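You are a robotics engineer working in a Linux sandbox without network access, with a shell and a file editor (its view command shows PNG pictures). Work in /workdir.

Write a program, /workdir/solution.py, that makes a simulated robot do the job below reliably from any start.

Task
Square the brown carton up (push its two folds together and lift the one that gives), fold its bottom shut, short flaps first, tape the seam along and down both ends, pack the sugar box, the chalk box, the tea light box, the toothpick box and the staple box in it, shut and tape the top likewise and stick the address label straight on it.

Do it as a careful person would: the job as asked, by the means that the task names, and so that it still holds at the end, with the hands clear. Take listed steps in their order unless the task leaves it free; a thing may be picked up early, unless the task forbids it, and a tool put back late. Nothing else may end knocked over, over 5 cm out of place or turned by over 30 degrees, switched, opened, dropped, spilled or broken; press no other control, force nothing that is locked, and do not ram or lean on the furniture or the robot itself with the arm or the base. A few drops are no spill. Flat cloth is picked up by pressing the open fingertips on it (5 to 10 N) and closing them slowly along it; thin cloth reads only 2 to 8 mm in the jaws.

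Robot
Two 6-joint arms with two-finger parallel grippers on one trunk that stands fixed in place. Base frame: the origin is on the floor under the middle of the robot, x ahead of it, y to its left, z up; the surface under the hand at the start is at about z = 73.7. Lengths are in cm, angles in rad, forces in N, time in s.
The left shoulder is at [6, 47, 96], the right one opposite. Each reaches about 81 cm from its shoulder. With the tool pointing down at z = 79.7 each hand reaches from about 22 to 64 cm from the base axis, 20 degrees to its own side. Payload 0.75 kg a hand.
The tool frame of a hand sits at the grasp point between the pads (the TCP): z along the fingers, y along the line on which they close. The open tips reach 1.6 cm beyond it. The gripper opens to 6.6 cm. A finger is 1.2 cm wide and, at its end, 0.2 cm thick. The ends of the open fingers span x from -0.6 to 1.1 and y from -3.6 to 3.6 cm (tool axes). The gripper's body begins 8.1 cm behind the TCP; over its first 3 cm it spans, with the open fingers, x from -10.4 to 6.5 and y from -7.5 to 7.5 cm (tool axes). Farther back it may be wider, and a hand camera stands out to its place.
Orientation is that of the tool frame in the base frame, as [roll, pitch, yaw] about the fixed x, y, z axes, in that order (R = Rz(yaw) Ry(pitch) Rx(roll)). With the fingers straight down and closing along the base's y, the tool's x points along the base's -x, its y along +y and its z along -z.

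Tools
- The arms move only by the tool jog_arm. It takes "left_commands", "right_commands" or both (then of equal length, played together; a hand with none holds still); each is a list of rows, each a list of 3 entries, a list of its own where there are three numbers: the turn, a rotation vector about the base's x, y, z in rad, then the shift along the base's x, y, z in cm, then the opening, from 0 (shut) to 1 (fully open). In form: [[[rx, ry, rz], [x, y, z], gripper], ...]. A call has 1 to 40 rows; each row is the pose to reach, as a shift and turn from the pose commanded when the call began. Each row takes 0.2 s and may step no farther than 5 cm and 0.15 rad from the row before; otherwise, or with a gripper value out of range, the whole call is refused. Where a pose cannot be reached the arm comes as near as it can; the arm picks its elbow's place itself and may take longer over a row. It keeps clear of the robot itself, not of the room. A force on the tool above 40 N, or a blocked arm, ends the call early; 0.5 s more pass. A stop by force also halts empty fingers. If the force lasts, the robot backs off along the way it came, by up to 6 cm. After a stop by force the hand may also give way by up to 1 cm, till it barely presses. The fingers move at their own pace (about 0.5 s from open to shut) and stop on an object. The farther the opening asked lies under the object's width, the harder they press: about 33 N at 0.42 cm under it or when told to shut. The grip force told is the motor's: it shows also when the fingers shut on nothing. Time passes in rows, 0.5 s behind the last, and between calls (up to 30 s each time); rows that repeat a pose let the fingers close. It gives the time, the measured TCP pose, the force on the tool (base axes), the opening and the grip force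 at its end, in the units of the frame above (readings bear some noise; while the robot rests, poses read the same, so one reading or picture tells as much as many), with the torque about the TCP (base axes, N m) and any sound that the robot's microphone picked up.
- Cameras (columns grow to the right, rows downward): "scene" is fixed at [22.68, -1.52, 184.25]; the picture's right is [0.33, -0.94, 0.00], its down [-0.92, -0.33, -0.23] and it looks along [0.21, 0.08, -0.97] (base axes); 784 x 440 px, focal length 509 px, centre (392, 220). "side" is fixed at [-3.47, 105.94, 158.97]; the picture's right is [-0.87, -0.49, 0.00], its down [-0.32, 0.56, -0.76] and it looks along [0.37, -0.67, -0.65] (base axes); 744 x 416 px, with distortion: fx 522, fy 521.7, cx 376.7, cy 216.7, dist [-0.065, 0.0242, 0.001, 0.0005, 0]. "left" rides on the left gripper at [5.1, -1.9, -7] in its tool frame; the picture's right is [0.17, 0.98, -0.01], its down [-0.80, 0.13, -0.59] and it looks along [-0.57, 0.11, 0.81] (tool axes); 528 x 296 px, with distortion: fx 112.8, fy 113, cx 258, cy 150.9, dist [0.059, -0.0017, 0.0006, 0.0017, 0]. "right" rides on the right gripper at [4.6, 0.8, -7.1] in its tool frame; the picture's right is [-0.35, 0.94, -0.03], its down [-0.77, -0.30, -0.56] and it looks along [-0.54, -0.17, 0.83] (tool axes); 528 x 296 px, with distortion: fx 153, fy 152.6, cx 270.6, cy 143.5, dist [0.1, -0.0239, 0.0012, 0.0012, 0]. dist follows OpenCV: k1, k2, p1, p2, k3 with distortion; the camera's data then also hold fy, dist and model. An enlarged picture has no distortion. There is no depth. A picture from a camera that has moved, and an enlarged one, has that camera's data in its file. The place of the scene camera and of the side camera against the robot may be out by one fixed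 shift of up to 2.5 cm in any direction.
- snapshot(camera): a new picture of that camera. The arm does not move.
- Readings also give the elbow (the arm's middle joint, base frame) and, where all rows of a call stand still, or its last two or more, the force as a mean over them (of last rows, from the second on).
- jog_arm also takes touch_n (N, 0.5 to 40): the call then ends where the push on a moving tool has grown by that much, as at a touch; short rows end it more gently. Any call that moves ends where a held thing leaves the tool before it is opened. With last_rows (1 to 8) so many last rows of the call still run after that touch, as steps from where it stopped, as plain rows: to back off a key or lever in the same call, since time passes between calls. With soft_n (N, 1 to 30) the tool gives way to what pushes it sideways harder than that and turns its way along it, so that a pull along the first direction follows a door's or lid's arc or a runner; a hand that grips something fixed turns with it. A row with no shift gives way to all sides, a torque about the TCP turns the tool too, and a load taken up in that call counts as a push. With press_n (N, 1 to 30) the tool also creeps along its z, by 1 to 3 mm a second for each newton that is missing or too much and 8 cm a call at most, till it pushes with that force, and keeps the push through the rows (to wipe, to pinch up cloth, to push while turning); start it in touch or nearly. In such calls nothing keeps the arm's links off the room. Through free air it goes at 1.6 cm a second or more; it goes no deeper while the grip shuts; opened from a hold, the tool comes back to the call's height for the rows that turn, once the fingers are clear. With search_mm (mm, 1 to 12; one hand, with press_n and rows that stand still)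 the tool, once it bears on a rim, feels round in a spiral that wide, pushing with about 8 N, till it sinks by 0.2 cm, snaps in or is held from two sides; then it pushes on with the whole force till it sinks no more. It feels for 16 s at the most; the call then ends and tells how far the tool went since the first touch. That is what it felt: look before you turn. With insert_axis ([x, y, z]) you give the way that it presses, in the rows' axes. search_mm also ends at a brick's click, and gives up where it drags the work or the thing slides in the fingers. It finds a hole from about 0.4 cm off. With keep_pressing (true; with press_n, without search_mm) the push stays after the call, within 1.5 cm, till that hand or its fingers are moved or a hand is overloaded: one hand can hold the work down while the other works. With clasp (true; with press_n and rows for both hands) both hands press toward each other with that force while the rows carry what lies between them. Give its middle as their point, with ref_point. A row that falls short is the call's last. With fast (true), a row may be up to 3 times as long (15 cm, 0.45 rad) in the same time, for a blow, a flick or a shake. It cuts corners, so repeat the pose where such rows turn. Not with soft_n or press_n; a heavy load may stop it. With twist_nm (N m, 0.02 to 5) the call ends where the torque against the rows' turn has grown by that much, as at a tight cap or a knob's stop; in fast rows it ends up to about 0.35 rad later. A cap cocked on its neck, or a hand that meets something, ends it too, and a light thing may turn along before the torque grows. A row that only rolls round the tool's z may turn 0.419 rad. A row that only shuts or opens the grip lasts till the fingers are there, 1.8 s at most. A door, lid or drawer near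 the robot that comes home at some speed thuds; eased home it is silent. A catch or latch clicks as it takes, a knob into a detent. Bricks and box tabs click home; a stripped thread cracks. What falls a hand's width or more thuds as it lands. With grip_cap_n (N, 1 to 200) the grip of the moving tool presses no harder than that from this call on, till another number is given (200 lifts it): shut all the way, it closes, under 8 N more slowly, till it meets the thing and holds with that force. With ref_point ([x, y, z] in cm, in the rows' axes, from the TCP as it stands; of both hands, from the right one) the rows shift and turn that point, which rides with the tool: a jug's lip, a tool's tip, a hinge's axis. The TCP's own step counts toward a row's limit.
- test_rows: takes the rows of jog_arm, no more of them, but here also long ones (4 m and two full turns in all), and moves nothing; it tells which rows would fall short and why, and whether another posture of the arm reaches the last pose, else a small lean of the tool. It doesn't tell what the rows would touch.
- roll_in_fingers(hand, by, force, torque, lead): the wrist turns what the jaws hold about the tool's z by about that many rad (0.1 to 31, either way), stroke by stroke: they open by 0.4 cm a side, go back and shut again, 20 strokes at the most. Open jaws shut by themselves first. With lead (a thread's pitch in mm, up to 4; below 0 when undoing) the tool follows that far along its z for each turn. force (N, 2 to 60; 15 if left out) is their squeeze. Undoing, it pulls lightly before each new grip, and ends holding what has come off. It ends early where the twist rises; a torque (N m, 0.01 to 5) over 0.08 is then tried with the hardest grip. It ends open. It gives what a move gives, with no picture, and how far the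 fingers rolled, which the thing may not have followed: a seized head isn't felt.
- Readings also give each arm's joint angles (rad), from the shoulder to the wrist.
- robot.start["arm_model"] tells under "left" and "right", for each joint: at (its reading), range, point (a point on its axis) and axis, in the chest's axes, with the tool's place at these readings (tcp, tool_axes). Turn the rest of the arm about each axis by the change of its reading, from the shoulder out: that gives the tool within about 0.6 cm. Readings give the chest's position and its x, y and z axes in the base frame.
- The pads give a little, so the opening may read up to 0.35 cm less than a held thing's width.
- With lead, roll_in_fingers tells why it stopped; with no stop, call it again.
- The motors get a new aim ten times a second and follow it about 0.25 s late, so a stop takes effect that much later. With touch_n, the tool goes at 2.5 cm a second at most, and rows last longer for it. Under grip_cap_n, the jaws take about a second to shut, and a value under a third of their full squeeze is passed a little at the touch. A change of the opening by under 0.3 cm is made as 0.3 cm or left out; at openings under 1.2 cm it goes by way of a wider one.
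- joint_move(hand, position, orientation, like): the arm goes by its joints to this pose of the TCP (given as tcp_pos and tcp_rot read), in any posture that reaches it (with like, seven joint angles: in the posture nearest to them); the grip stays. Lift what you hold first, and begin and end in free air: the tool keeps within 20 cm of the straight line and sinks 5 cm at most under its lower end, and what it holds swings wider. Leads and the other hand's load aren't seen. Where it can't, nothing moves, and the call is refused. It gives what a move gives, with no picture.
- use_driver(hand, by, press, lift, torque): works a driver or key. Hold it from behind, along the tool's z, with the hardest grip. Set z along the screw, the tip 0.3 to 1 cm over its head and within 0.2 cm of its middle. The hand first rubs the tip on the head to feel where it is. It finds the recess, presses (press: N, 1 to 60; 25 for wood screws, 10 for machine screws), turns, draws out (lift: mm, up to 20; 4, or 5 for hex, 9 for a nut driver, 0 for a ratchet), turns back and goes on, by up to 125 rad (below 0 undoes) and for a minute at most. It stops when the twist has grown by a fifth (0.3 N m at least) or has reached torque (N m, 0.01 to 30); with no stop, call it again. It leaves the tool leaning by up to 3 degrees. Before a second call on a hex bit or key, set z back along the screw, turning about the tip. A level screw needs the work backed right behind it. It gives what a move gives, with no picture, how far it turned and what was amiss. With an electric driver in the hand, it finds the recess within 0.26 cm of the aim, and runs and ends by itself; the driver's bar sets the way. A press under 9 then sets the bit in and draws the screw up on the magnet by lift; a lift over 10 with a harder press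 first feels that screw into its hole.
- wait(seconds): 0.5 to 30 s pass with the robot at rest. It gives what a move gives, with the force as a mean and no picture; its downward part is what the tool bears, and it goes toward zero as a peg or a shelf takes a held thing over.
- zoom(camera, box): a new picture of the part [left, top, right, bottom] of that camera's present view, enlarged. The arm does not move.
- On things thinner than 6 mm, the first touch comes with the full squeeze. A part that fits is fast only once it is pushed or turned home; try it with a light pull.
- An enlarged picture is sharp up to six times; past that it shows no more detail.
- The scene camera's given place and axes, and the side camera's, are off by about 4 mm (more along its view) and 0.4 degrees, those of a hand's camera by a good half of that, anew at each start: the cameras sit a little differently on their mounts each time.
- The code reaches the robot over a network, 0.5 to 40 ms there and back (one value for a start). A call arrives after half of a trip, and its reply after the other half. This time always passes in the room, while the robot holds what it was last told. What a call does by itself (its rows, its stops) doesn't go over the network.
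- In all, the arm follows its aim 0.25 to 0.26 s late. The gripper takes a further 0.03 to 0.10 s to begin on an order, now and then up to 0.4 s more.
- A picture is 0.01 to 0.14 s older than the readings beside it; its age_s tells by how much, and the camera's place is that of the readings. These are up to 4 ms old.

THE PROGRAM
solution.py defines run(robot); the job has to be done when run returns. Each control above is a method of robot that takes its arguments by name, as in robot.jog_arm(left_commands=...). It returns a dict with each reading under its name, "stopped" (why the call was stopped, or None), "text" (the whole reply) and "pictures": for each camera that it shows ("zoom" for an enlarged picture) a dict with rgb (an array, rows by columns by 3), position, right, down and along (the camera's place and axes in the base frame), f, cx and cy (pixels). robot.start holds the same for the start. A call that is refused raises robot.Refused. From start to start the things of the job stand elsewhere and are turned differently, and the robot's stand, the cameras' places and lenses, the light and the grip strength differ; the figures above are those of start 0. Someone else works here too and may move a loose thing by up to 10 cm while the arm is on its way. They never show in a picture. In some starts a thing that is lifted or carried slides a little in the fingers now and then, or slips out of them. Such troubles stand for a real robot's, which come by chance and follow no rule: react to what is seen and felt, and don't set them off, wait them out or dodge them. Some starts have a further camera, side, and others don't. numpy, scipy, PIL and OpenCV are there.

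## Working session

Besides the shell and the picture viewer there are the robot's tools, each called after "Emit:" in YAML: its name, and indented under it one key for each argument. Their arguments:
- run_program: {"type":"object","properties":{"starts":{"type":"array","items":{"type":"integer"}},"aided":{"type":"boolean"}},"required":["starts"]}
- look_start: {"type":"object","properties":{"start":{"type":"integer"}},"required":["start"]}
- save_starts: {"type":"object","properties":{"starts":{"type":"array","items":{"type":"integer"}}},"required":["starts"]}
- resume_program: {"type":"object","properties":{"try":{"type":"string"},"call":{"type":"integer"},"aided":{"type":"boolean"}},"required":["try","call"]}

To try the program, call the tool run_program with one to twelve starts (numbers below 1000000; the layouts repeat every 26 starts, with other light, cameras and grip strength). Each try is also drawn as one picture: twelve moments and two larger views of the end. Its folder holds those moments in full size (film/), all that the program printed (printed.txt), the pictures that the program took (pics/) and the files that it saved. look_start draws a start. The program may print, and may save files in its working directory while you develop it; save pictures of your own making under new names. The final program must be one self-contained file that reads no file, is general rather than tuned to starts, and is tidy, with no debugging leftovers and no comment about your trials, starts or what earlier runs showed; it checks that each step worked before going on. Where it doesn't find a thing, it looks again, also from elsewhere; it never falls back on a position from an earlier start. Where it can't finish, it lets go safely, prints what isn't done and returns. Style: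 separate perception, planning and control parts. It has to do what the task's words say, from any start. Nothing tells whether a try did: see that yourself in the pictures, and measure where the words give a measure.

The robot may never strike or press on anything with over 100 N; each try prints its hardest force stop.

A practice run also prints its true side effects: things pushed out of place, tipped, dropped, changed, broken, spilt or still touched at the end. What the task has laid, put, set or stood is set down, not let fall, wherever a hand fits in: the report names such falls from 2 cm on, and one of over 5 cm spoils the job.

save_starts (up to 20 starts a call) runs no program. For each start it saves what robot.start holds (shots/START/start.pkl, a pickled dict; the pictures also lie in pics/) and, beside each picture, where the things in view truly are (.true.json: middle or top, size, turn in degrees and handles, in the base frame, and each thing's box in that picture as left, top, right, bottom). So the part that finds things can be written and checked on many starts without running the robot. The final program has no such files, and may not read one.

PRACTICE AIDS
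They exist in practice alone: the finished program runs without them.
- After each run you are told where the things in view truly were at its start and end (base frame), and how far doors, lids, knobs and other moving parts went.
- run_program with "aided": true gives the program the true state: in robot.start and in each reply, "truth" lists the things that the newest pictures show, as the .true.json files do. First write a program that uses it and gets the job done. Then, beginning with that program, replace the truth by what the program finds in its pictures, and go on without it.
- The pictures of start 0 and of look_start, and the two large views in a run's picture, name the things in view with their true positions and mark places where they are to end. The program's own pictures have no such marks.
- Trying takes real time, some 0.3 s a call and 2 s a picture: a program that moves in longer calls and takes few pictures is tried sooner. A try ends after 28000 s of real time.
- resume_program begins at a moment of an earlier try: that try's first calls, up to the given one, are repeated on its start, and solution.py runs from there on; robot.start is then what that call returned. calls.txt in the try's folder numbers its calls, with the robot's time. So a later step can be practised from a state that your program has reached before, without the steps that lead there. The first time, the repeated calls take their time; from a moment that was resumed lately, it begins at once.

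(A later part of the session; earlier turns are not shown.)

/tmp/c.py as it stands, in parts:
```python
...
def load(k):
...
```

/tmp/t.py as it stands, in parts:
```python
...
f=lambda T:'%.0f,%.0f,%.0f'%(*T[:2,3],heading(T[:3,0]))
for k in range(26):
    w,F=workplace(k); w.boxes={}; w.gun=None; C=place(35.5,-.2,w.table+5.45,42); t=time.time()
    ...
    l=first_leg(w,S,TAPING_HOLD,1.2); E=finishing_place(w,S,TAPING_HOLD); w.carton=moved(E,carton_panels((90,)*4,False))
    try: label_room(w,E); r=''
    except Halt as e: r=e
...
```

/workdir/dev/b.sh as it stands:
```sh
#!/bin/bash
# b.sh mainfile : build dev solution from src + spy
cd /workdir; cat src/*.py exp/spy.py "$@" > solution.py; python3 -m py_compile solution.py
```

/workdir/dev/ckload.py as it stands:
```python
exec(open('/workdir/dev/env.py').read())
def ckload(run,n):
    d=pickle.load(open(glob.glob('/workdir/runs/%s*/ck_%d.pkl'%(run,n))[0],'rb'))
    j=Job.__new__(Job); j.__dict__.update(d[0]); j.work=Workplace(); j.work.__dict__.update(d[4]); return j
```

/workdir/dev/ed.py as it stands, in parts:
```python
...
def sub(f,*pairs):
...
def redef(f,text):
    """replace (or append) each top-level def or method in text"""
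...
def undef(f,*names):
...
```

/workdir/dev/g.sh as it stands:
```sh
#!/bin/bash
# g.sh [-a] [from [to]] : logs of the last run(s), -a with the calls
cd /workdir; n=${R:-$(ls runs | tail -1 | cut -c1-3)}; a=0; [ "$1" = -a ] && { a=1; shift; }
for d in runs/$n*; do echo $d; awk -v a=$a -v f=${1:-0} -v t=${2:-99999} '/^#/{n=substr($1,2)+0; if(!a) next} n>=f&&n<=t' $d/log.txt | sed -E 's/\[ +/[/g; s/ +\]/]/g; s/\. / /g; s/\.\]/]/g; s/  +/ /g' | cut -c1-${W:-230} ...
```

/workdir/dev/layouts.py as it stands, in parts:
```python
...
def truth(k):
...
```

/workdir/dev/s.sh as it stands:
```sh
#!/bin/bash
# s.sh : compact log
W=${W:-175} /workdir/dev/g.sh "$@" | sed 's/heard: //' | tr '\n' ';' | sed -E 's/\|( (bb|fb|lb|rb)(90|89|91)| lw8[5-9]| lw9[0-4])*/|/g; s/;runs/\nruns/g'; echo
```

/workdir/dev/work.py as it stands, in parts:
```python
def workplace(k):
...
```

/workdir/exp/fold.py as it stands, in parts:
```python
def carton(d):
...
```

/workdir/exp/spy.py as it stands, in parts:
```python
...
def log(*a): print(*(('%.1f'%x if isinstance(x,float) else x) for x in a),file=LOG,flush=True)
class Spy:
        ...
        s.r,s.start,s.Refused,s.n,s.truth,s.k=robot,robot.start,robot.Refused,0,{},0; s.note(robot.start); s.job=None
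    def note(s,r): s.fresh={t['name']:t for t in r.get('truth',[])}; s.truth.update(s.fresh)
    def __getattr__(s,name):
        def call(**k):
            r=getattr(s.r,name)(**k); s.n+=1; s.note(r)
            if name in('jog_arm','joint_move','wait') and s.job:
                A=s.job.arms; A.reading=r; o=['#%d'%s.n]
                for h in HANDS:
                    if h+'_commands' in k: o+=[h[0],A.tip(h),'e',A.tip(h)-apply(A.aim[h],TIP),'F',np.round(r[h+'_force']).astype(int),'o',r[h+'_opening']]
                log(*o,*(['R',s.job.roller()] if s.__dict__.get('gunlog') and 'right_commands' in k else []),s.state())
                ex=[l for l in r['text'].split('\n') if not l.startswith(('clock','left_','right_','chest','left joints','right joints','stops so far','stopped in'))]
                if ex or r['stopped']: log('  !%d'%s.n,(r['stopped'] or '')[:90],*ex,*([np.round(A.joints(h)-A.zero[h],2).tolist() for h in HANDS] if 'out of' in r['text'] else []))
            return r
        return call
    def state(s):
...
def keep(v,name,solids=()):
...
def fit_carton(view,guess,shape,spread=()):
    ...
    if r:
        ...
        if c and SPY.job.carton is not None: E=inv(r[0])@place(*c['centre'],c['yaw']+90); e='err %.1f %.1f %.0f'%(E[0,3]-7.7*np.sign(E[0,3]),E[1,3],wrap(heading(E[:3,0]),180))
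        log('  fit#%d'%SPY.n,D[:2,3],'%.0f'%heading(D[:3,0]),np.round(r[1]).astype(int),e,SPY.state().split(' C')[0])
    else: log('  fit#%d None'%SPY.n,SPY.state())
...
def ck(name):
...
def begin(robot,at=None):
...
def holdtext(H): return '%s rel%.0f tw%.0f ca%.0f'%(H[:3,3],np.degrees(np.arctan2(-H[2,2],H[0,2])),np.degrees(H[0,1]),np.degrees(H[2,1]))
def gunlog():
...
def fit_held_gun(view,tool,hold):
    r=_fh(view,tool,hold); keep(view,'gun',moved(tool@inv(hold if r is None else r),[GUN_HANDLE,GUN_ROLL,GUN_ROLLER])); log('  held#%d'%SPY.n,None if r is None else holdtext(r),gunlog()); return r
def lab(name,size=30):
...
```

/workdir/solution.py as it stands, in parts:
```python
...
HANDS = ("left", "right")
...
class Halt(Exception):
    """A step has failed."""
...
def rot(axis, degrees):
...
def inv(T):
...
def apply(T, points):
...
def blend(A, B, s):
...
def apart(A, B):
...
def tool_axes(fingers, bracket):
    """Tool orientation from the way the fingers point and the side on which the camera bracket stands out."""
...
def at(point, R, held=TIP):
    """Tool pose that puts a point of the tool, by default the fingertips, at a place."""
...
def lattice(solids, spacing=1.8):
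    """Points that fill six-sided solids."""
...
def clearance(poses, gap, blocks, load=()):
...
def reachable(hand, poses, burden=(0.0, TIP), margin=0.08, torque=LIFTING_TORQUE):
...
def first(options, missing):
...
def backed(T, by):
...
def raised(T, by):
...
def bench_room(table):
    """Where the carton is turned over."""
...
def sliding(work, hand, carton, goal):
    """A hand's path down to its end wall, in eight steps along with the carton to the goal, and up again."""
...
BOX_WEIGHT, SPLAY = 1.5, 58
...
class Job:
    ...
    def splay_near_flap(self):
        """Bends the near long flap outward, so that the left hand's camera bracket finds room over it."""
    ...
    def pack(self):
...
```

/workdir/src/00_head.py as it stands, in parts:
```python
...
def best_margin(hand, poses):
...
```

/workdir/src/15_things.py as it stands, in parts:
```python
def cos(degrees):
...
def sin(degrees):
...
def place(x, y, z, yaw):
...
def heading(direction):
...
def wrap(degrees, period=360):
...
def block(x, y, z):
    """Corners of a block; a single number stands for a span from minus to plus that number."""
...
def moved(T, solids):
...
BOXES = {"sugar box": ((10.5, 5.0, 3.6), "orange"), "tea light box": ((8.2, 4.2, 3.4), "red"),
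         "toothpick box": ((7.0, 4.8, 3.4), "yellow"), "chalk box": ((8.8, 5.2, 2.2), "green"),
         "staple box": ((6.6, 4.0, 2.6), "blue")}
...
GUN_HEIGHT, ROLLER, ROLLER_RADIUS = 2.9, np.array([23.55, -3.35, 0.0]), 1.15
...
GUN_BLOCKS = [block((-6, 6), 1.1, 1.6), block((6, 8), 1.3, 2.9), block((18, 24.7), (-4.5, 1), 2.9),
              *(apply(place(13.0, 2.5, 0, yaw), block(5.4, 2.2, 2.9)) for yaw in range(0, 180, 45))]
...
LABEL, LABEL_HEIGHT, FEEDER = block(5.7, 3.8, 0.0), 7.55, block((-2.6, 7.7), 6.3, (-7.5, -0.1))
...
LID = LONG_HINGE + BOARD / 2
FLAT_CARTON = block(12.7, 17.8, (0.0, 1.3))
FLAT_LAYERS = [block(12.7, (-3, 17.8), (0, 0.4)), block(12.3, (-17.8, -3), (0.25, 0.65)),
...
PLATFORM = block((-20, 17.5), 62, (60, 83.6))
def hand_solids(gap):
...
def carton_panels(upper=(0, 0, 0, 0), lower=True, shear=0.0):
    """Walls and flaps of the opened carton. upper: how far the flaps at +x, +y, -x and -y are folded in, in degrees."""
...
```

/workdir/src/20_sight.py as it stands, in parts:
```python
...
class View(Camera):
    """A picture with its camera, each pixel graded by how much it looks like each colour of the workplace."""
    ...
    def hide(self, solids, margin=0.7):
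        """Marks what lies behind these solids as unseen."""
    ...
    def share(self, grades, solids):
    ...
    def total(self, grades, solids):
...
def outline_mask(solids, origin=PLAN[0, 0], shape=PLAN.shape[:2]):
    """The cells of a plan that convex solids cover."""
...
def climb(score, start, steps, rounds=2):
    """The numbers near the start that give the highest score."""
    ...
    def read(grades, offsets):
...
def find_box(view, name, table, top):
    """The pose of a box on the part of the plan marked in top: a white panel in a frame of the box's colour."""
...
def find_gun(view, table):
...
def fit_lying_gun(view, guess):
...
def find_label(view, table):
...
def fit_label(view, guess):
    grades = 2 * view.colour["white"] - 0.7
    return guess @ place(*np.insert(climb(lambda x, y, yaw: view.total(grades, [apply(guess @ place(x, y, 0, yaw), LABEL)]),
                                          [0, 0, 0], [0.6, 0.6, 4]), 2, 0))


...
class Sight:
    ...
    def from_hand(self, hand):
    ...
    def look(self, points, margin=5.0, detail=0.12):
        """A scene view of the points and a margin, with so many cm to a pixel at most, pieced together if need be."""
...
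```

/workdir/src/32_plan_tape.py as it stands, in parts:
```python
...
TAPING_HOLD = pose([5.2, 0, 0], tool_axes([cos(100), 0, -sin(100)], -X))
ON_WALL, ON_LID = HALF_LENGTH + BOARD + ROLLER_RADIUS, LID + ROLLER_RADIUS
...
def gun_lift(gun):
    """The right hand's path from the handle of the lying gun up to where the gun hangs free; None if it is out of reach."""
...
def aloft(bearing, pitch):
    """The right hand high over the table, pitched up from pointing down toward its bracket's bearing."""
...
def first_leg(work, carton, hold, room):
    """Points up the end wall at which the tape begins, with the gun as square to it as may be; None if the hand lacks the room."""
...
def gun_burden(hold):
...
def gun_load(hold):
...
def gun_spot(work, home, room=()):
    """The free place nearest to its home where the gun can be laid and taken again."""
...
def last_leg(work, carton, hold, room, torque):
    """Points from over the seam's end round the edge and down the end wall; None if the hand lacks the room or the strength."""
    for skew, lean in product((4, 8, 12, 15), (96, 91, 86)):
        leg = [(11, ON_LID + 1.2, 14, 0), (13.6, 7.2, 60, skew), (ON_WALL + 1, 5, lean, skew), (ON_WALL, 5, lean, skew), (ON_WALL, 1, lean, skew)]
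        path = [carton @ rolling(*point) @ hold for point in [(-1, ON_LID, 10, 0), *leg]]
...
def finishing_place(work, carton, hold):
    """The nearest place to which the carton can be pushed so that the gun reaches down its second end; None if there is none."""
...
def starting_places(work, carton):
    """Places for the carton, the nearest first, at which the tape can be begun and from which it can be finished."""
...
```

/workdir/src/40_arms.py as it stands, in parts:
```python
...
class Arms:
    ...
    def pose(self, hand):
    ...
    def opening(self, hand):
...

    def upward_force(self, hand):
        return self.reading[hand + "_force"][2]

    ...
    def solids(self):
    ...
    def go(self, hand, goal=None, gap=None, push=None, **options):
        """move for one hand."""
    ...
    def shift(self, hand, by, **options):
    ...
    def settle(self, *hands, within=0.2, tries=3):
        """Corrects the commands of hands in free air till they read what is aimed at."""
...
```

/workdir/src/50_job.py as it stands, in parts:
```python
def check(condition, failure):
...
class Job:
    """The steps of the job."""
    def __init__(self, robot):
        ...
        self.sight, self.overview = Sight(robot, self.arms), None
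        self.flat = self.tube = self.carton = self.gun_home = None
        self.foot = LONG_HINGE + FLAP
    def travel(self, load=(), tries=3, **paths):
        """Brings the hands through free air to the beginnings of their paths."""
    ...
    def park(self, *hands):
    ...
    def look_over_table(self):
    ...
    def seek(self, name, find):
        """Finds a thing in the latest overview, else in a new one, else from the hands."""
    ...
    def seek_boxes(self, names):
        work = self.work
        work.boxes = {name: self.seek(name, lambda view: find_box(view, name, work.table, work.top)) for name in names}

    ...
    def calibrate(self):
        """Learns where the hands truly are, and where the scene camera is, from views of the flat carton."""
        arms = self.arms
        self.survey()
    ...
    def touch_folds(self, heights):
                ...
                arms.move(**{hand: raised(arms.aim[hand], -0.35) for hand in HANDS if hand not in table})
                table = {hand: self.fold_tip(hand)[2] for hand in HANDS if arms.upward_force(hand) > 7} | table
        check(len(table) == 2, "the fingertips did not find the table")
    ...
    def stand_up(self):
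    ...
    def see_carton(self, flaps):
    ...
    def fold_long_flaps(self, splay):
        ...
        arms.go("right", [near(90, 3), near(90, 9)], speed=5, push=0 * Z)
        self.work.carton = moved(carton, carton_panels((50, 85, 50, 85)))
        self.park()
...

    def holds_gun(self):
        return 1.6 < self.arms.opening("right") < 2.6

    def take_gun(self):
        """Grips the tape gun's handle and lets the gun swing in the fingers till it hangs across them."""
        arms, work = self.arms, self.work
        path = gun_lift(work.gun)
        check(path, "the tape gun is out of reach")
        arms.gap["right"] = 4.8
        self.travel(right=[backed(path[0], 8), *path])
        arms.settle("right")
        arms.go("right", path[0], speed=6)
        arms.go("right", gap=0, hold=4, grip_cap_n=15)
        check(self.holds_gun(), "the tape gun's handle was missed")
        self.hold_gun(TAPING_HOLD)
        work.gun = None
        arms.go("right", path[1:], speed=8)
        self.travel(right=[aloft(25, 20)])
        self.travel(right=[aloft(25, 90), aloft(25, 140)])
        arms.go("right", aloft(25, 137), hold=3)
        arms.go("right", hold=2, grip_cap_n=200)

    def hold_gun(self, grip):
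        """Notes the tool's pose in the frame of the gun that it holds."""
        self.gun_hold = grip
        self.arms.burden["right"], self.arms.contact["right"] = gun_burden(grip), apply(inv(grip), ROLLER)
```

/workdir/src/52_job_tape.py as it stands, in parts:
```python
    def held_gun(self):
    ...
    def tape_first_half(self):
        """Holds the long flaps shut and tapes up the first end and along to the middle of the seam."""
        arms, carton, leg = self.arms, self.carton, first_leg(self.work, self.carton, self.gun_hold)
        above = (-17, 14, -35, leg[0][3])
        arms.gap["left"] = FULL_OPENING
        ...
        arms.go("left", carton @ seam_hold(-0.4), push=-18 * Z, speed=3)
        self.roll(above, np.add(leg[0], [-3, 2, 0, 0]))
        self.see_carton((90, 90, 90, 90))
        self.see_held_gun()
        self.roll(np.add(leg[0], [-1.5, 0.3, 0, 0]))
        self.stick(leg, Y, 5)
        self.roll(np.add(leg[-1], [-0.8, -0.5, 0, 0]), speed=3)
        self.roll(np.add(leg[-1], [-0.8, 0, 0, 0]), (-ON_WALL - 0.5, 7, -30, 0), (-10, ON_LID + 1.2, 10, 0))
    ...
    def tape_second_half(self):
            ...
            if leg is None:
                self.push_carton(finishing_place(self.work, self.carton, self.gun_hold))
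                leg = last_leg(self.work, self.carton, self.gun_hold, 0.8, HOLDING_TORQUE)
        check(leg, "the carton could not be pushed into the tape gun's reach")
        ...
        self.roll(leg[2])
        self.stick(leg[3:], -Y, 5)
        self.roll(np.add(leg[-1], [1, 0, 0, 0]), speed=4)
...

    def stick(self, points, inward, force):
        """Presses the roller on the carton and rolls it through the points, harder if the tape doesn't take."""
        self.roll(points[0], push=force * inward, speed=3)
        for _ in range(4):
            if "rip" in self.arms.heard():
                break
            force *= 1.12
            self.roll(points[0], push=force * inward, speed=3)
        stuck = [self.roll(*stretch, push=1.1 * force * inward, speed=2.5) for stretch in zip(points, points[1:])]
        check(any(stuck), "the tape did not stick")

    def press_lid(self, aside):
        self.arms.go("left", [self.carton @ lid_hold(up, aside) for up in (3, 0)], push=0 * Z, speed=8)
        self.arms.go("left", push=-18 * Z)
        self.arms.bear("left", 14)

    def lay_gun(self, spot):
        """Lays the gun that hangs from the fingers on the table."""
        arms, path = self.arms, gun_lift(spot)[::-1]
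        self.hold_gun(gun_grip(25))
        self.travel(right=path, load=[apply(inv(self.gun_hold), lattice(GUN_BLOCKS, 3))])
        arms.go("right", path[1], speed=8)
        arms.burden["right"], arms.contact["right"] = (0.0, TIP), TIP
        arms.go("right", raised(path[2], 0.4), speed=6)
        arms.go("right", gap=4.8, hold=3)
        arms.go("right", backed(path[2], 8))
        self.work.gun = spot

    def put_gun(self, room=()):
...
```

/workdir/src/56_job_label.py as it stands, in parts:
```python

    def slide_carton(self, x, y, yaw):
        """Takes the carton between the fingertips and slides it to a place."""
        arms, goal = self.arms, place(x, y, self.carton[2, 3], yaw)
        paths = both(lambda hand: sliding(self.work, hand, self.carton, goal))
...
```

```bash
cd /workdir && python3 - <<'E'
exec(open('dev/ed.py').read())
sub('src/32_plan_tape.py',('(ON_WALL, 1, lean, skew)','(ON_WALL, 1.8, lean, skew)'),('(4, 8, 12, 15)','(4, 8, 12, 16)'))
redef('src/52_job_tape.py','''
    def stick(self, points, inward, force):
        """Feeds the roller in till the tape takes, and rolls it through the points."""
        def pressed(point):
            return np.add(point, [*(deeper * inward[1:]), 0, 0])

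        for deeper in np.arange(-0.7, 2, 0.35):
            if self.roll(pressed(points[0]), push=force * inward, speed=3) or self.arms.force("right") @ self.carton[:3, :3] @ inward < -9:
                break
        deeper, silent = deeper + 0.25, 0
        for stretch in zip(points, points[1:]):
            silent += not self.roll(*map(pressed, stretch), push=1.1 * force * inward, speed=2.5)
        check(silent < 2, "the tape did not stick")
    def see_held_gun(self):
        """Finds how the gun sits in the fingers now."""
        check(self.holds_gun(), "the tape gun has slipped out")
        hold = fit_held_gun(self.sight.look(moved(self.held_gun(), GUN_BLOCKS)), self.arms.pose("right"), self.gun_seat)
        if hold is not None:
            self.hold_gun(hold)
    def tape_seam(self):
        self.see_carton(FOLDED)
        start = first(starting_places(self.work, self.carton), "there is no place where the carton can be taped")
        if start is not self.carton:
            self.slide_carton(start, FOLDED)
        self.take_gun()
        self.tape_first_half()
        self.tape_second_half()
''')
sub('src/52_job_tape.py',('first_leg(self.work, self.carton, self.gun_hold)\n','first_leg(self.work, self.carton, self.gun_hold, 1.0)\n        check(leg, "the tape gun has no room at the carton\'s first end")\n'),
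('''        self.see_held_gun()
        self.roll(np.add(leg[0], [-1.5, 0.3, 0, 0]))
''','''        self.see_held_gun()
        self.gun_seat = pose(self.gun_hold[:3, 3], TAPING_HOLD[:3, :3])
        self.roll(np.add(leg[0], [-1.5, 0.3, 0, 0]))
'''),('[-3, 2, 0, 0]','[-2.5, 3, 0, 0]'),('(90, 90, 90, 90)','SHUT'),
('''                self.push_carton(finishing_place(self.work, self.carton, self.gun_hold))
''','''                goal = finishing_place(self.work, self.carton, self.gun_hold)
                check(goal is not None, "there is no place where the tape gun reaches the carton's second end")
                self.push_carton(goal)
'''),('self.stick(leg[3:], -Y, 5)','self.stick(np.linspace(*leg[3:], 3), -Y, 5)'),('[apply(inv(self.gun_hold), lattice(GUN_BLOCKS, 3))]','gun_load(self.gun_hold)'))
sub('src/40_arms.py',('''    def upward_force(self, hand):
        return self.reading[hand + "_force"][2]''','''    def force(self, hand):
        return np.array(self.reading[hand + "_force"])'''),('upward_force(hand)','force(hand)[2]'))
sub('src/50_job.py',('upward_force(hand)','force(hand)[2]'),('(50, 85, 50, 85)','FOLDED'),('self.gun_home = None','self.gun_home = self.gun_hold = self.gun_seat = None'),
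('find_box(view, name, work.table, work.top)) for','find_box(view, name, work.table, work.top > outline_mask(work.carton))) for'))
sub('src/15_things.py',('FLAT_CARTON = ','FOLDED, SHUT = (50, 85, 50, 85), (90, 90, 90, 90)  # angles of the four flaps\nFLAT_CARTON = '))
undef('src/50_job.py','holds_gun','take_gun','hold_gun')
s=open('src/52_job_tape.py').read()
open('src/52_job_tape.py','w').write('''
    def holds_gun(self):
        return 1.6 < self.arms.opening("right") < 2.6

    def hold_gun(self, grip):
        """Notes the tool's pose in the frame of the gun that it holds."""
        self.gun_hold = grip
        self.arms.burden["right"], self.arms.contact["right"] = gun_burden(grip), apply(inv(grip), ROLLER)

    def hover_over_gun(self):
        """Brings the right hand over the gun's handle. Returns the path that lifts the gun, or None if the gun is no longer there."""
        arms, work = self.arms, self.work
        self.look_over_table()
        work.gun = self.seek("tape gun", lambda view: find_gun(view, work.table))
        path = gun_lift(work.gun)
        check(path, "the tape gun is out of reach")
        arms.gap["right"] = 4.8
        self.travel(right=[backed(path[0], 8), *path])
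        arms.settle("right")
        seen = fit_lying_gun(self.sight.from_hand("right"), work.gun)
        return path if seen is not None and apart(seen, work.gun) < 2 else None

    def lift_gun(self):
        arms = self.arms
        path = first(filter(None, (self.hover_over_gun() for _ in range(4))), "the tape gun is not where it was seen")
        arms.go("right", path[0], speed=6)
        arms.go("right", gap=0, hold=4, grip_cap_n=15)
        check(self.holds_gun(), "the tape gun's handle was missed")
        self.work.gun, self.gun_seat = None, TAPING_HOLD
        self.hold_gun(TAPING_HOLD)
        arms.go("right", path[1:], speed=8)

    def take_gun(self):
        """Lifts the tape gun and lets it swing in the fingers till it hangs across them."""
        self.lift_gun()
        self.travel(right=[aloft(25, 20)])
        self.travel(right=[aloft(25, 90), aloft(25, 140)])
        self.arms.go("right", aloft(25, 137), hold=3)
        self.arms.go("right", hold=2, grip_cap_n=200)
'''+s)
open('src/33_plan_label.py','w').write('''

LABEL_BENCH, LABEL_PLACE = (39.5, 6.0, 45.0), place(-3.1, 0, LID, 90)
DROOP = pose([-0.1, 0, -1.1], rot(Y, 15))  # how the label hangs from its end


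def label_grip(bearing, bracket, pitch=0):
    """The right hand, in the label's frame, holding the left corner of its free end."""
    return at([np.interp(bearing, [-90, -60], [-4.8, -4.3]), 2.0, 0], rot(Z, bearing) @ tool_axes([cos(pitch), 0, -sin(pitch)], bracket * Y))


def peeling(label, grip):
    """The right hand's path to the label and off the feeder with it."""
    return [raised(backed(label @ grip, 4), 9), backed(label @ grip, 4), label @ grip, label @ pose([-1, 0, 4]) @ grip, raised(label @ grip, 16)]


def label_grips(work, carton):
    """The grip that takes the label, and the same grip with the hand level, which lays it on the carton."""
    blocks = work.solids("gun", "carton", "feeder") + [apply(carton, block(8, 11, LID))]
    for pitch, bearing, bracket in product((10, 15, 20), (-60, -75, -90, -45), (1, -1)):
        grip, level = label_grip(bearing, bracket, pitch), label_grip(bearing, bracket)
        taking, laying = peeling(work.label, grip), [raised(backed(carton @ LABEL_PLACE @ level, back), 2.5) for back in (0, 4)]
        if reachable("right", taking) and reachable("right", laying) and clearance(taking + laying, 0.0, blocks) > 1:
            return grip, level
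    raise Halt("the label is out of reach")


def label_room(work, carton, goal):
    """Where the carton and the right hand will pass till the label is on."""
    poses = sliding(work, "right", carton, goal)[1:-1:3] + peeling(work.label, label_grips(work, goal)[0])[1:3]
    return [apply(blend(carton, goal, share), block(9, 12, LID)) for share in (0.3, 0.6, 1)] + [part for T in poses for part in moved(T, hand_solids(3))]


def dabbing(x, up):
    """The left hand over a place along the laid label."""
    return at([x, 0, up], tool_axes([-sin(25), 0, -cos(25)], -X), [-0.6, 0, 1.6])
''')
s=open('src/56_job_label.py').read().replace('x, y, yaw):','goal, flaps):').replace('arms, goal = self.arms, place(x, y, self.carton[2, 3], yaw)','arms = self.arms')+'''        self.work.carton = moved(goal, carton_panels(flaps, self.foot > LID + 1))
        self.park()
        self.see_carton(flaps)
'''
open('src/50_job.py','a').write(s)
open('src/56_job_label.py','w').write('''
    def fetch_label(self):
        """Brings the label over the carton. Returns the tool's pose in the label's frame, or None if it isn't in the fingers."""
        arms, work = self.arms, self.work
        self.look_over_table()
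        work.label = self.seek("label", lambda view: find_label(view, work.table))
        grip, level = label_grips(work, self.carton)
        path, arms.gap["right"] = peeling(work.label, grip), 3.0
        self.travel(right=path)
        arms.go("right", path[1], speed=8)
        arms.settle("right")
        arms.go("right", path[2], speed=4)
        arms.go("right", gap=0, hold=4, grip_cap_n=200)
        arms.go("right", path[3:], speed=4)
        over = raised(self.carton @ LABEL_PLACE, 7)
        self.travel(right=[raised(over @ level, 6), raised(over @ level, -6)], load=[apply(inv(level) @ DROOP, LABEL)])
        arms.go("right", over @ level, speed=6)
        arms.settle("right")
        self.see_carton(SHUT)
        seen = fit_label(self.sight.look([apply(over, LABEL)], 4, 0.08), over @ DROOP)
        if seen is None:
            return None
        return inv(place(*seen[:2, 3], over[2, 3], heading(seen[:3, 1]) - 90)) @ over @ level

    def stick_label(self):
        """Lays the label along the seam, holds its far end while the fingers slide out, and presses it down all over."""
        arms = self.arms
        hold = first((T for T in (self.fetch_label() for _ in range(3)) if T is not None), "the label could not be taken")
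        label = self.carton @ LABEL_PLACE
        arms.go("right", [label @ pose([x, 0, up]) @ hold for x, up in ((0.4, 3.5), (0, 1.4))], speed=3)
        arms.gap["left"] = 0.0
        self.travel(left=[label @ dabbing(4, 6), label @ dabbing(-5, 0)])
        arms.go("left", label @ dabbing(4, 0), speed=5)
        arms.go("left", push=-8 * Z)
        arms.shift("right", 0.7 * Z, gap=1.5, hold=3, speed=2)
        arms.go("right", [backed(arms.aim["right"], 4), raised(backed(arms.aim["right"], 5), 6)], speed=3)
        self.park("right")
        for gap in (0.0, 5.0):
            for x in np.linspace(4.6, -4.6, 6):
                arms.go("left", [raised(arms.aim["left"], 1.5), label @ dabbing(x, 1.5)], gap=gap, push=0 * Z, speed=6)
                arms.go("left", label @ dabbing(x, -0.2), push=-10 * Z, speed=4, hold=1)
        arms.shift("left", 6 * Z, push=0 * Z)
        self.park()
        self.see_carton(SHUT)
        seen = fit_label(self.sight.look(self.work.carton, 2, 0.08), label)
        check(seen is not None and abs(wrap(heading(seen[:3, 0]) - heading(self.carton[:3, 1]))) < 5, "the label does not lie straight")
''')
sub('src/20_sight.py',('''    return guess @ place(*np.insert(climb(lambda x, y, yaw: view.total(grades, [apply(guess @ place(x, y, 0, yaw), LABEL)]),
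                                          [0, 0, 0], [0.6, 0.6, 4]), 2, 0))
''','''    x, y, yaw = climb(lambda x, y, yaw: view.total(grades, [apply(guess @ place(x, y, 0, yaw), LABEL)]), [0, 0, 0], [0.6, 0.6, 4])
    found = guess @ place(x, y, 0, yaw)
    return found if view.share(view.colour["white"], [apply(found, LABEL)]) > 0.4 else None
'''))
open('src/58_job_run.py','w').write('''
    def shut_bottom(self):
        self.stand_up()
        self.fold_short_flaps(0)
        self.fold_long_flaps(0)

    def tape_bottom(self):
        self.tape_seam()
        self.put_gun(bench_room(self.work.table))
        self.park()

    def fill(self):
        self.lay_down()
        self.stand_up()
        self.splay_near_flap()
        self.pack()

    def shut_top(self):
        self.see_carton((0, 0, -SPLAY, 0))
        self.fold_short_flaps(SPLAY)
        self.fold_long_flaps(SPLAY)

    def tape_top(self):
        self.tape_seam()
        goal = place(*LABEL_BENCH[:2], self.carton[2, 3], LABEL_BENCH[2])
        self.put_gun(label_room(self.work, self.carton, goal))
        self.park()
        self.see_carton(SHUT)
        self.slide_carton(goal, SHUT)

    def return_gun(self):
        if apart(self.work.gun, self.gun_home) > 2.5:
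            self.lift_gun()
            self.lay_gun(gun_spot(self.work, self.gun_home))
        self.park()


STEPS = {"find the things": Job.calibrate, "square the carton up": Job.square_up, "fold the bottom shut": Job.shut_bottom,
         "tape the bottom": Job.tape_bottom, "pack the boxes": Job.fill, "fold the top shut": Job.shut_top,
         "tape the top": Job.tape_top, "stick the label on": Job.stick_label, "put the tape gun back": Job.return_gun}
''')
sub('exp/spy.py',("    def note(s,r): s.fresh={t['name']:t for t in r.get('truth',[])}; s.truth.update(s.fresh)\n","""    def note(s,r):
        s.fresh={t['name']:t for t in r.get('truth',[])}; last=s.__dict__.setdefault('last',{}); A=s.job.arms if s.__dict__.get('job') else None
        for n in (*BOXES,'red tape gun','brown carton','label feeder'):
            if n in s.fresh and A and 'left_tcp_pos' in r:
                p=np.array(s.fresh[n]['centre']); d=min(np.linalg.norm(p-r[h+'_tcp_pos']) for h in HANDS); far=d>(5 if n in BOXES else 20)
                rel=apply(inv(pose(r['left_tcp_pos'],Rotation.from_euler('xyz',r['left_tcp_rot']).as_matrix())),p); held=n in BOXES and d<4 and r['left_finger_force']>5
                if n in last:
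                    q,f,rl,hl=last[n]
                    if far and f and np.linalg.norm(p-q)>1.5: log('MOVED#%d'%s.n,n,q,p)
                    if held and hl and np.linalg.norm(rel-rl)>.5: log('SLID#%d'%s.n,n,rel-rl)
                last[n]=(p,far,rel,held)
        s.truth.update(s.fresh)
"""),("        log('  fit#%d'%SPY.n,D[:2,3]","        if apart(guess,r[0])>1.5 or c and SPY.job.carton is not None and abs(r[0][2,3]-SPY.job.work.table)>3 and np.hypot(abs(E[0,3])-7.7,E[1,3])>.8: log('  fit#%d'%SPY.n,D[:2,3]"),
("log('  held#%d'%SPY.n,None if r is None else holdtext(r),gunlog())","log('  held#%d'%SPY.n,None if r is None else holdtext(r).split(' tw')[0],gunlog().split(' tw')[0])"))
sub('dev/s.sh',("s/;runs/","s/; ![0-9]+ rip/r/g; s/ t=[0-9]+//g; s/;runs/"))
E
cat > exp/m2.py <<'E'
def steps(j,start=0):
    for n,f in list(STEPS.items())[start:]: f(j); ck(f.__name__)
    t=SPY.truth.get('address label'); keep(j.look_over_table(),'end')
    if t: log('label',apply(inv(j.carton),t['centre']),wrap(t['yaw']-SPY.truth['brown carton']['yaw'],90),t['foot_top_z'])
def main(robot): steps(begin(robot))
E
cat > exp/m3.py <<'E'
def main(robot): steps(begin(robot,('100',590)),7)
E
sed -i 's/label_room(w,E)/label_room(w,E,place(*LABEL_BENCH[:2],E[2,3],LABEL_BENCH[2]))/; s/for k in range(26)/for k in (0,5,7,8,14,19,21)/' /tmp/t.py; python3 /tmp/t.py; dev/b.sh exp/m2.py exp/m3.py; python3 -m pyflakes solution.py 2>&1 | head -3
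```

```text
0  (-61.0, 7) 48,-14,42 (86, 12)  0s | 5  (-66.0, 0) 48,-14,42 (86, 12)  0s | 7 36,0,45 (-66.0, 7) 49,-12,45 (86, 16)  2s | 8 36,0,45 (-66.0, 7) 49,-12,45 (86, 16) the label is out of reach 2s | 14 36,0,45 (-66.0, 7) 49,-12,45 (86, 12) the label is out of reach 2s | 19 36,6,45 (-61.0, 7) 51,-8,51 (86, 8)  1s | 21  (-61.0, 0) 48,-14,42 (86, 12)  0s | 
python3.13: No module named pyflakes
```

Emit:
resume_program:
  try: "100_start18"
  call: 590
  aided: true

```text
start 18: the program ran to its end; ended at 1221 s after 6 calls; force stops 0; side effects: none; picture: runs/102_start18/film.png
truly, at the start (base frame, cm): brown carton middle [46.1, 15.1, 74.1], turned -104.0 degrees; sugar box middle [58.1, 31.8, 75.7], turned 43.0 degrees; brown carton inside top [41.8, 16.2, 81.8], turned -104.0 degrees; chalk box middle [65.6, 15.1, 75.0], turned 61.0 degrees; tea light box middle [50.9, 48.5, 75.6], turned -110.0 degrees; toothpick box middle [45.1, 36.9, 75.6], turned 15.0 degrees; staple box middle [64.5, 41.4, 75.2], turned -37.0 degrees; address label middle [41.4, -36.5, 81.4], turned -104.0 degrees; brown carton back bottom flap middle [33.9, 2.7, 75.0], turned to 0.0 degrees (shut 90.0, open 0.0); brown carton back wall middle [42.5, 0.5, 75.0], turned to 178.0 degrees (shut 90.0, open 0.0); red tape gun middle [38.6, -18.1, 76.8], turned 13.0 degrees; brown carton front bottom flap middle [37.5, 17.2, 74.1], turned to 0.0 degrees (shut 90.0, open 0.0); brown carton back top flap middle [51.1, -1.6, 75.0], turned to 0.0 degrees (shut 90.0, open 0.0); brown carton left bottom flap middle [38.6, 20.1, 74.7], turned to 0.0 degrees (shut 90.0, open 0.0); brown carton left wall middle [46.9, 18.0, 74.7], turned to 2.0 degrees (shut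 90.0, open 0.0); brown carton front top flap middle [54.8, 12.9, 74.1], turned to 0.0 degrees (shut 90.0, open 0.0)
truly, at the end (base frame, cm): brown carton middle [44.6, 10.8, 79.2], turned -52.0 degrees; brown carton inside top [38.5, 6.1, 74.7], turned -52.0 degrees; address label middle [41.4, -36.5, 81.4], turned -104.0 degrees
truly, parts that move: brown carton back bottom flap turns from 90 (shut) to 0 (open) degrees: 0 at the start, 0 to 0 on the way, 0 at the end; brown carton back wall turns from 90 (shut) to 0 (open) degrees: 178 at the start, 92.6 to 178 on the way, 92.6 at the end; brown carton front bottom flap turns from 90 (shut) to 0 (open) degrees: 0 at the start, 0 to 0 on the way, 0 at the end; brown carton back top flap turns from 90 (shut) to 0 (open) degrees: 0 at the start, 0 to 90.2 on the way, 90.2 at the end; brown carton left bottom flap turns from 90 (shut) to 0 (open) degrees: 0 at the start, 0 to 0 on the way, 0 at the end; brown carton left wall turns from 90 (shut) to 0 (open) degrees: 2 at the start, 2 to 87.4 on the way, 87.4 at the end; brown carton front top flap turns from 90 (shut) to 0 (open) degrees: 0 at the start, 0 to 90.3 on the way, 90.3 at the end; brown carton left top flap turns from 90 (shut) to 0 (open) degrees: 90 at the start, 90 to 90 on the way, 90 at the end
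```

```bash
cd /workdir && dev/s.sh
```

```text
runs/102_start18;FAIL [('steps', 2135), ('stick_label', 1971), ('first', 701), ('<genexpr>', 1971), ('<genexpr>', 1971), ('fetch_label', 1950), ('label_grips', 1141)] <run_path>.Halt: the labe;
```

```bash
cd /workdir && cat > /tmp/t2.py <<'E'
exec(open('/workdir/dev/ckload.py').read()); exec(open('/workdir/dev/work.py').read())
for c in ((38.5,6,38),(39.5,6,45),(41,7,52),(41,8,60)):
    C=place(c[0],c[1],73+5.45,c[2])
    print(c,[(b,k,round(float(best_margin('right',L)),2),round(float(clearance(L,0.,[PLATFORM])),1)) for b in (-45,-60,-90) for k in (1,-1) for L in [[raised(backed(C@LABEL_PLACE@label_grip(b,k),back),2.5) for back in (0,4)]]])
j=ckload('100',590)
for n,w in (('18r',j.work),(8,workplace(8)[0]),(14,workplace(14)[0])):
    C=place(39.5,6,w.table+5.45,45)
    print(n,[(b,k,round(float(best_margin('right',P)),2),round(float(clearance(P,0.,[PLATFORM])),1),round(float(clearance(P,0.,[apply(C,block(8,11,LID))])),1)) for b in (-45,-60,-90) for k in (1,) for P in [peeling(w.label,label_grip(b,k,10))]],clearance(peeling(w.label,label_grip(-60,1,10)),0.,[block((15, 100), 90, (w.table - 5, w.table))]))
E
python3 /tmp/t2.py
```

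```text
(38.5, 6, 38) [(-45, 1, 0.45, 6.5), (-45, -1, 0.45, 11.3), (-60, 1, 0.49, 2.2), (-60, -1, 0.49, 6.4), (-90, 1, 0.48, -0.4), (-90, -1, 0.48, -0.4)]
(39.5, 6, 45) [(-45, 1, 0.4, 10.6), (-45, -1, 0.4, 14.9), (-60, 1, 0.46, 5.9), (-60, -1, 0.46, 11.3), (-90, 1, 0.48, -0.4), (-90, -1, 0.48, -0.4)]
(41, 7, 52) [(-45, 1, 0.32, 14.4), (-45, -1, 0.31, 18.3), (-60, 1, 0.4, 10.3), (-60, -1, 0.39, 15.2), (-90, 1, 0.46, 3.5), (-90, -1, 0.46, 4.4)]
(41, 8, 60) [(-45, 1, 0.22, 17.2), (-45, -1, 0.21, 20.5), (-60, 1, 0.33, 13.8), (-60, -1, 0.33, 18.1), (-90, 1, 0.43, 5.9), (-90, -1, 0.43, 8.4)]
18r [(-45, 1, 0.41, 3.3, 5.9), (-60, 1, 0.27, 9.9, 4.4), (-90, 1, -0.08, 14.6, -1.1)] 1.7615050869441973
8 [(-45, 1, 0.48, -3.0, 22.3), (-60, 1, 0.49, -2.4, 18.5), (-90, 1, 0.3, 2.9, 11.9)] 1.7615050869442115
14 [(-45, 1, 0.15, 9.8, 3.0), (-60, 1, 0.01, 12.3, 1.9), (-90, 1, -0.22, 15.2, 12.6)] 1.7615050869441973
```

```bash
cd /workdir && ls runs/102*/p*.pkl; cat >> dev/ckload.py <<'E'
def pview(run,n=None):
    f=sorted(glob.glob('/workdir/runs/%s*/p%s.pkl'%(run,'*' if n is None else '%04d'%n)))[-1]; d=pickle.load(open(f,'rb')); v=View(*d[:3]); v.d=d
    return v.hide(d[6]) if d[2] is not None else v
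E
cat > /tmp/t2.py <<'E'
exec(open('/workdir/dev/ckload.py').read())
j=ckload('100',590); w=j.work; v=pview('102'); L=find_label(v,w.table); print(L[:3,3],heading(L[:3,0]),w.label[:3,3],heading(w.label[:3,0]),w.boxes.keys())
carton=j.carton; grip, level = label_grip(-60,1,10), label_grip(-60,1)
taking, laying = peeling(L, grip), [raised(backed(carton @ LABEL_PLACE @ level, back), 2.5) for back in (0, 4)]
print(reachable('right',taking),reachable('right',laying),[[round(float(clearance(P,0.,[b])),1) for P in (taking,laying)] for b in w.solids("gun", "carton", "feeder") + [apply(carton, block(8, 11, LID))]])
E
python3 /tmp/t2.py
```

```text
runs/102_start18/p0596.pkl
[ 41.46 -36.75  81.57] -14.332417081703236 [ 41.47 -36.73  81.57] -14.268537123590654 dict_keys([])
True True [[1.8, 5.7], [9.9, 2.5], [25.3, 31.3], [3.1, 0.9]]
```

```bash
cd /workdir && python3 - <<'E'
exec(open('dev/ed.py').read())
sub('src/33_plan_label.py',('(39.5, 6.0, 45.0)','(41.0, 6.0, 53.0)'),('''    blocks = work.solids("gun", "carton", "feeder") + [apply(carton, block(8, 11, LID))]''','''    blocks, body = work.solids("gun", "carton", "feeder"), [apply(carton, block(8, 11, LID))]'''),
('back), 2.5) for','back), 1.4) for'),('and clearance(taking + laying, 0.0, blocks) > 1:','\\\n                and min(clearance(taking, 0.0, blocks + body), clearance(laying, 0.0, blocks + work.feeder)) > 1:'))
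E
sed -i 's/for k in (0,5,7,8,14,19,21)/for k in range(26)/; s/^    print(k,.. if S.*/    print(k,r,end=" ")/' /tmp/t.py; python3 /tmp/t.py; dev/b.sh exp/m2.py exp/m3.py
```

```text
0  1  2  3  4  5  6  7  8  9  10  11  12  13  14  15  16  17  18  19  20  21  22  23  24  25  
```

Emit:
resume_program:
  try: "100_start18"
  call: 590
  aided: true

```text
start 18: the program ran to its end; ended at 1254 s after 17 calls; force stops 0; side effects: branch label is still touched; picture: runs/103_start18/film.png
truly, at the start (base frame, cm): brown carton middle [46.1, 15.1, 74.1], turned -104.0 degrees; sugar box middle [58.1, 31.8, 75.7], turned 43.0 degrees; brown carton inside top [41.8, 16.2, 81.8], turned -104.0 degrees; chalk box middle [65.6, 15.1, 75.0], turned 61.0 degrees; tea light box middle [50.9, 48.5, 75.6], turned -110.0 degrees; toothpick box middle [45.1, 36.9, 75.6], turned 15.0 degrees; staple box middle [64.5, 41.4, 75.2], turned -37.0 degrees; address label middle [41.4, -36.5, 81.4], turned -104.0 degrees; brown carton back bottom flap middle [33.9, 2.7, 75.0], turned to 0.0 degrees (shut 90.0, open 0.0); brown carton back wall middle [42.5, 0.5, 75.0], turned to 178.0 degrees (shut 90.0, open 0.0); red tape gun middle [38.6, -18.1, 76.8], turned 13.0 degrees; brown carton front bottom flap middle [37.5, 17.2, 74.1], turned to 0.0 degrees (shut 90.0, open 0.0); brown carton back top flap middle [51.1, -1.6, 75.0], turned to 0.0 degrees (shut 90.0, open 0.0); brown carton left bottom flap middle [38.6, 20.1, 74.7], turned to 0.0 degrees (shut 90.0, open 0.0); brown carton left wall middle [46.9, 18.0, 74.7], turned to 2.0 degrees (shut 90.0, open 0.0); brown carton front top flap middle [54.8, 12.9, 74.1], turned to 0.0 degrees (shut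 90.0, open 0.0)
truly, at the end (base frame, cm): brown carton middle [44.6, 10.8, 79.2], turned -52.0 degrees; tea light box middle [41.7, -0.1, 76.3], turned 37.0 degrees; address label middle [36.2, 2.6, 90.3], turned 37.0 degrees; brown carton back top flap middle [35.9, 3.2, 84.2], turned to 90.2 degrees (shut 90.0, open 0.0); brown carton right top flap middle [42.8, 0.3, 83.8], turned to 90.0 degrees (shut 90.0, open 0.0); brown carton back wall middle [32.8, 0.9, 79.2], turned to 92.6 degrees (shut 90.0, open 0.0); brown carton front top flap middle [41.6, 8.5, 84.2], turned to 90.3 degrees (shut 90.0, open 0.0); brown carton right wall middle [45.3, -2.6, 79.2], turned to 87.4 degrees (shut 90.0, open 0.0); brown carton left top flap middle [34.6, 11.4, 83.8], turned to 90.0 degrees (shut 90.0, open 0.0); brown carton left wall middle [32.1, 14.3, 79.2], turned to 87.4 degrees (shut 90.0, open 0.0); label feeder middle [43.9, -37.1, 77.7], turned -104.0 degrees
truly, parts that move: brown carton back bottom flap turns from 90 (shut) to 0 (open) degrees: 0 at the start, 0 to 0 on the way, 0 at the end; brown carton back wall turns from 90 (shut) to 0 (open) degrees: 178 at the start, 92.6 to 178 on the way, 92.6 at the end; brown carton front bottom flap turns from 90 (shut) to 0 (open) degrees: 0 at the start, 0 to 0 on the way, 0 at the end; brown carton back top flap turns from 90 (shut) to 0 (open) degrees: 0 at the start, 0 to 90.2 on the way, 90.2 at the end; brown carton left bottom flap turns from 90 (shut) to 0 (open) degrees: 0 at the start, 0 to 0 on the way, 0 at the end; brown carton left wall turns from 90 (shut) to 0 (open) degrees: 2 at the start, 2 to 87.4 on the way, 87.4 at the end; brown carton front top flap turns from 90 (shut) to 0 (open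) degrees: 0 at the start, 0 to 90.3 on the way, 90.3 at the end; brown carton right wall turns from 90 (shut) to 0 (open) degrees: 87.4 at the start, 87.4 to 87.4 on the way, 87.4 at the end
```

```bash
cd /workdir && dev/s.sh
```

```text
runs/103_start18; fit#605 None | bt90 ft90 lt90 lw87 rt90 C[44.6 10.8 79.2] -52 90; fit#607 None | bt90 ft90 lt90 lw87 rt90 C[44.6 10.8 79.2] -52 90;FAIL [('steps', 2136), ('stick_label', 1972), ('first', 701), ('<genexpr>', 1972), ('<genexpr>', 1972), ('fetch_label', 1963), ('see_carton', 1605)] <run_path>.Halt: the carto;
```

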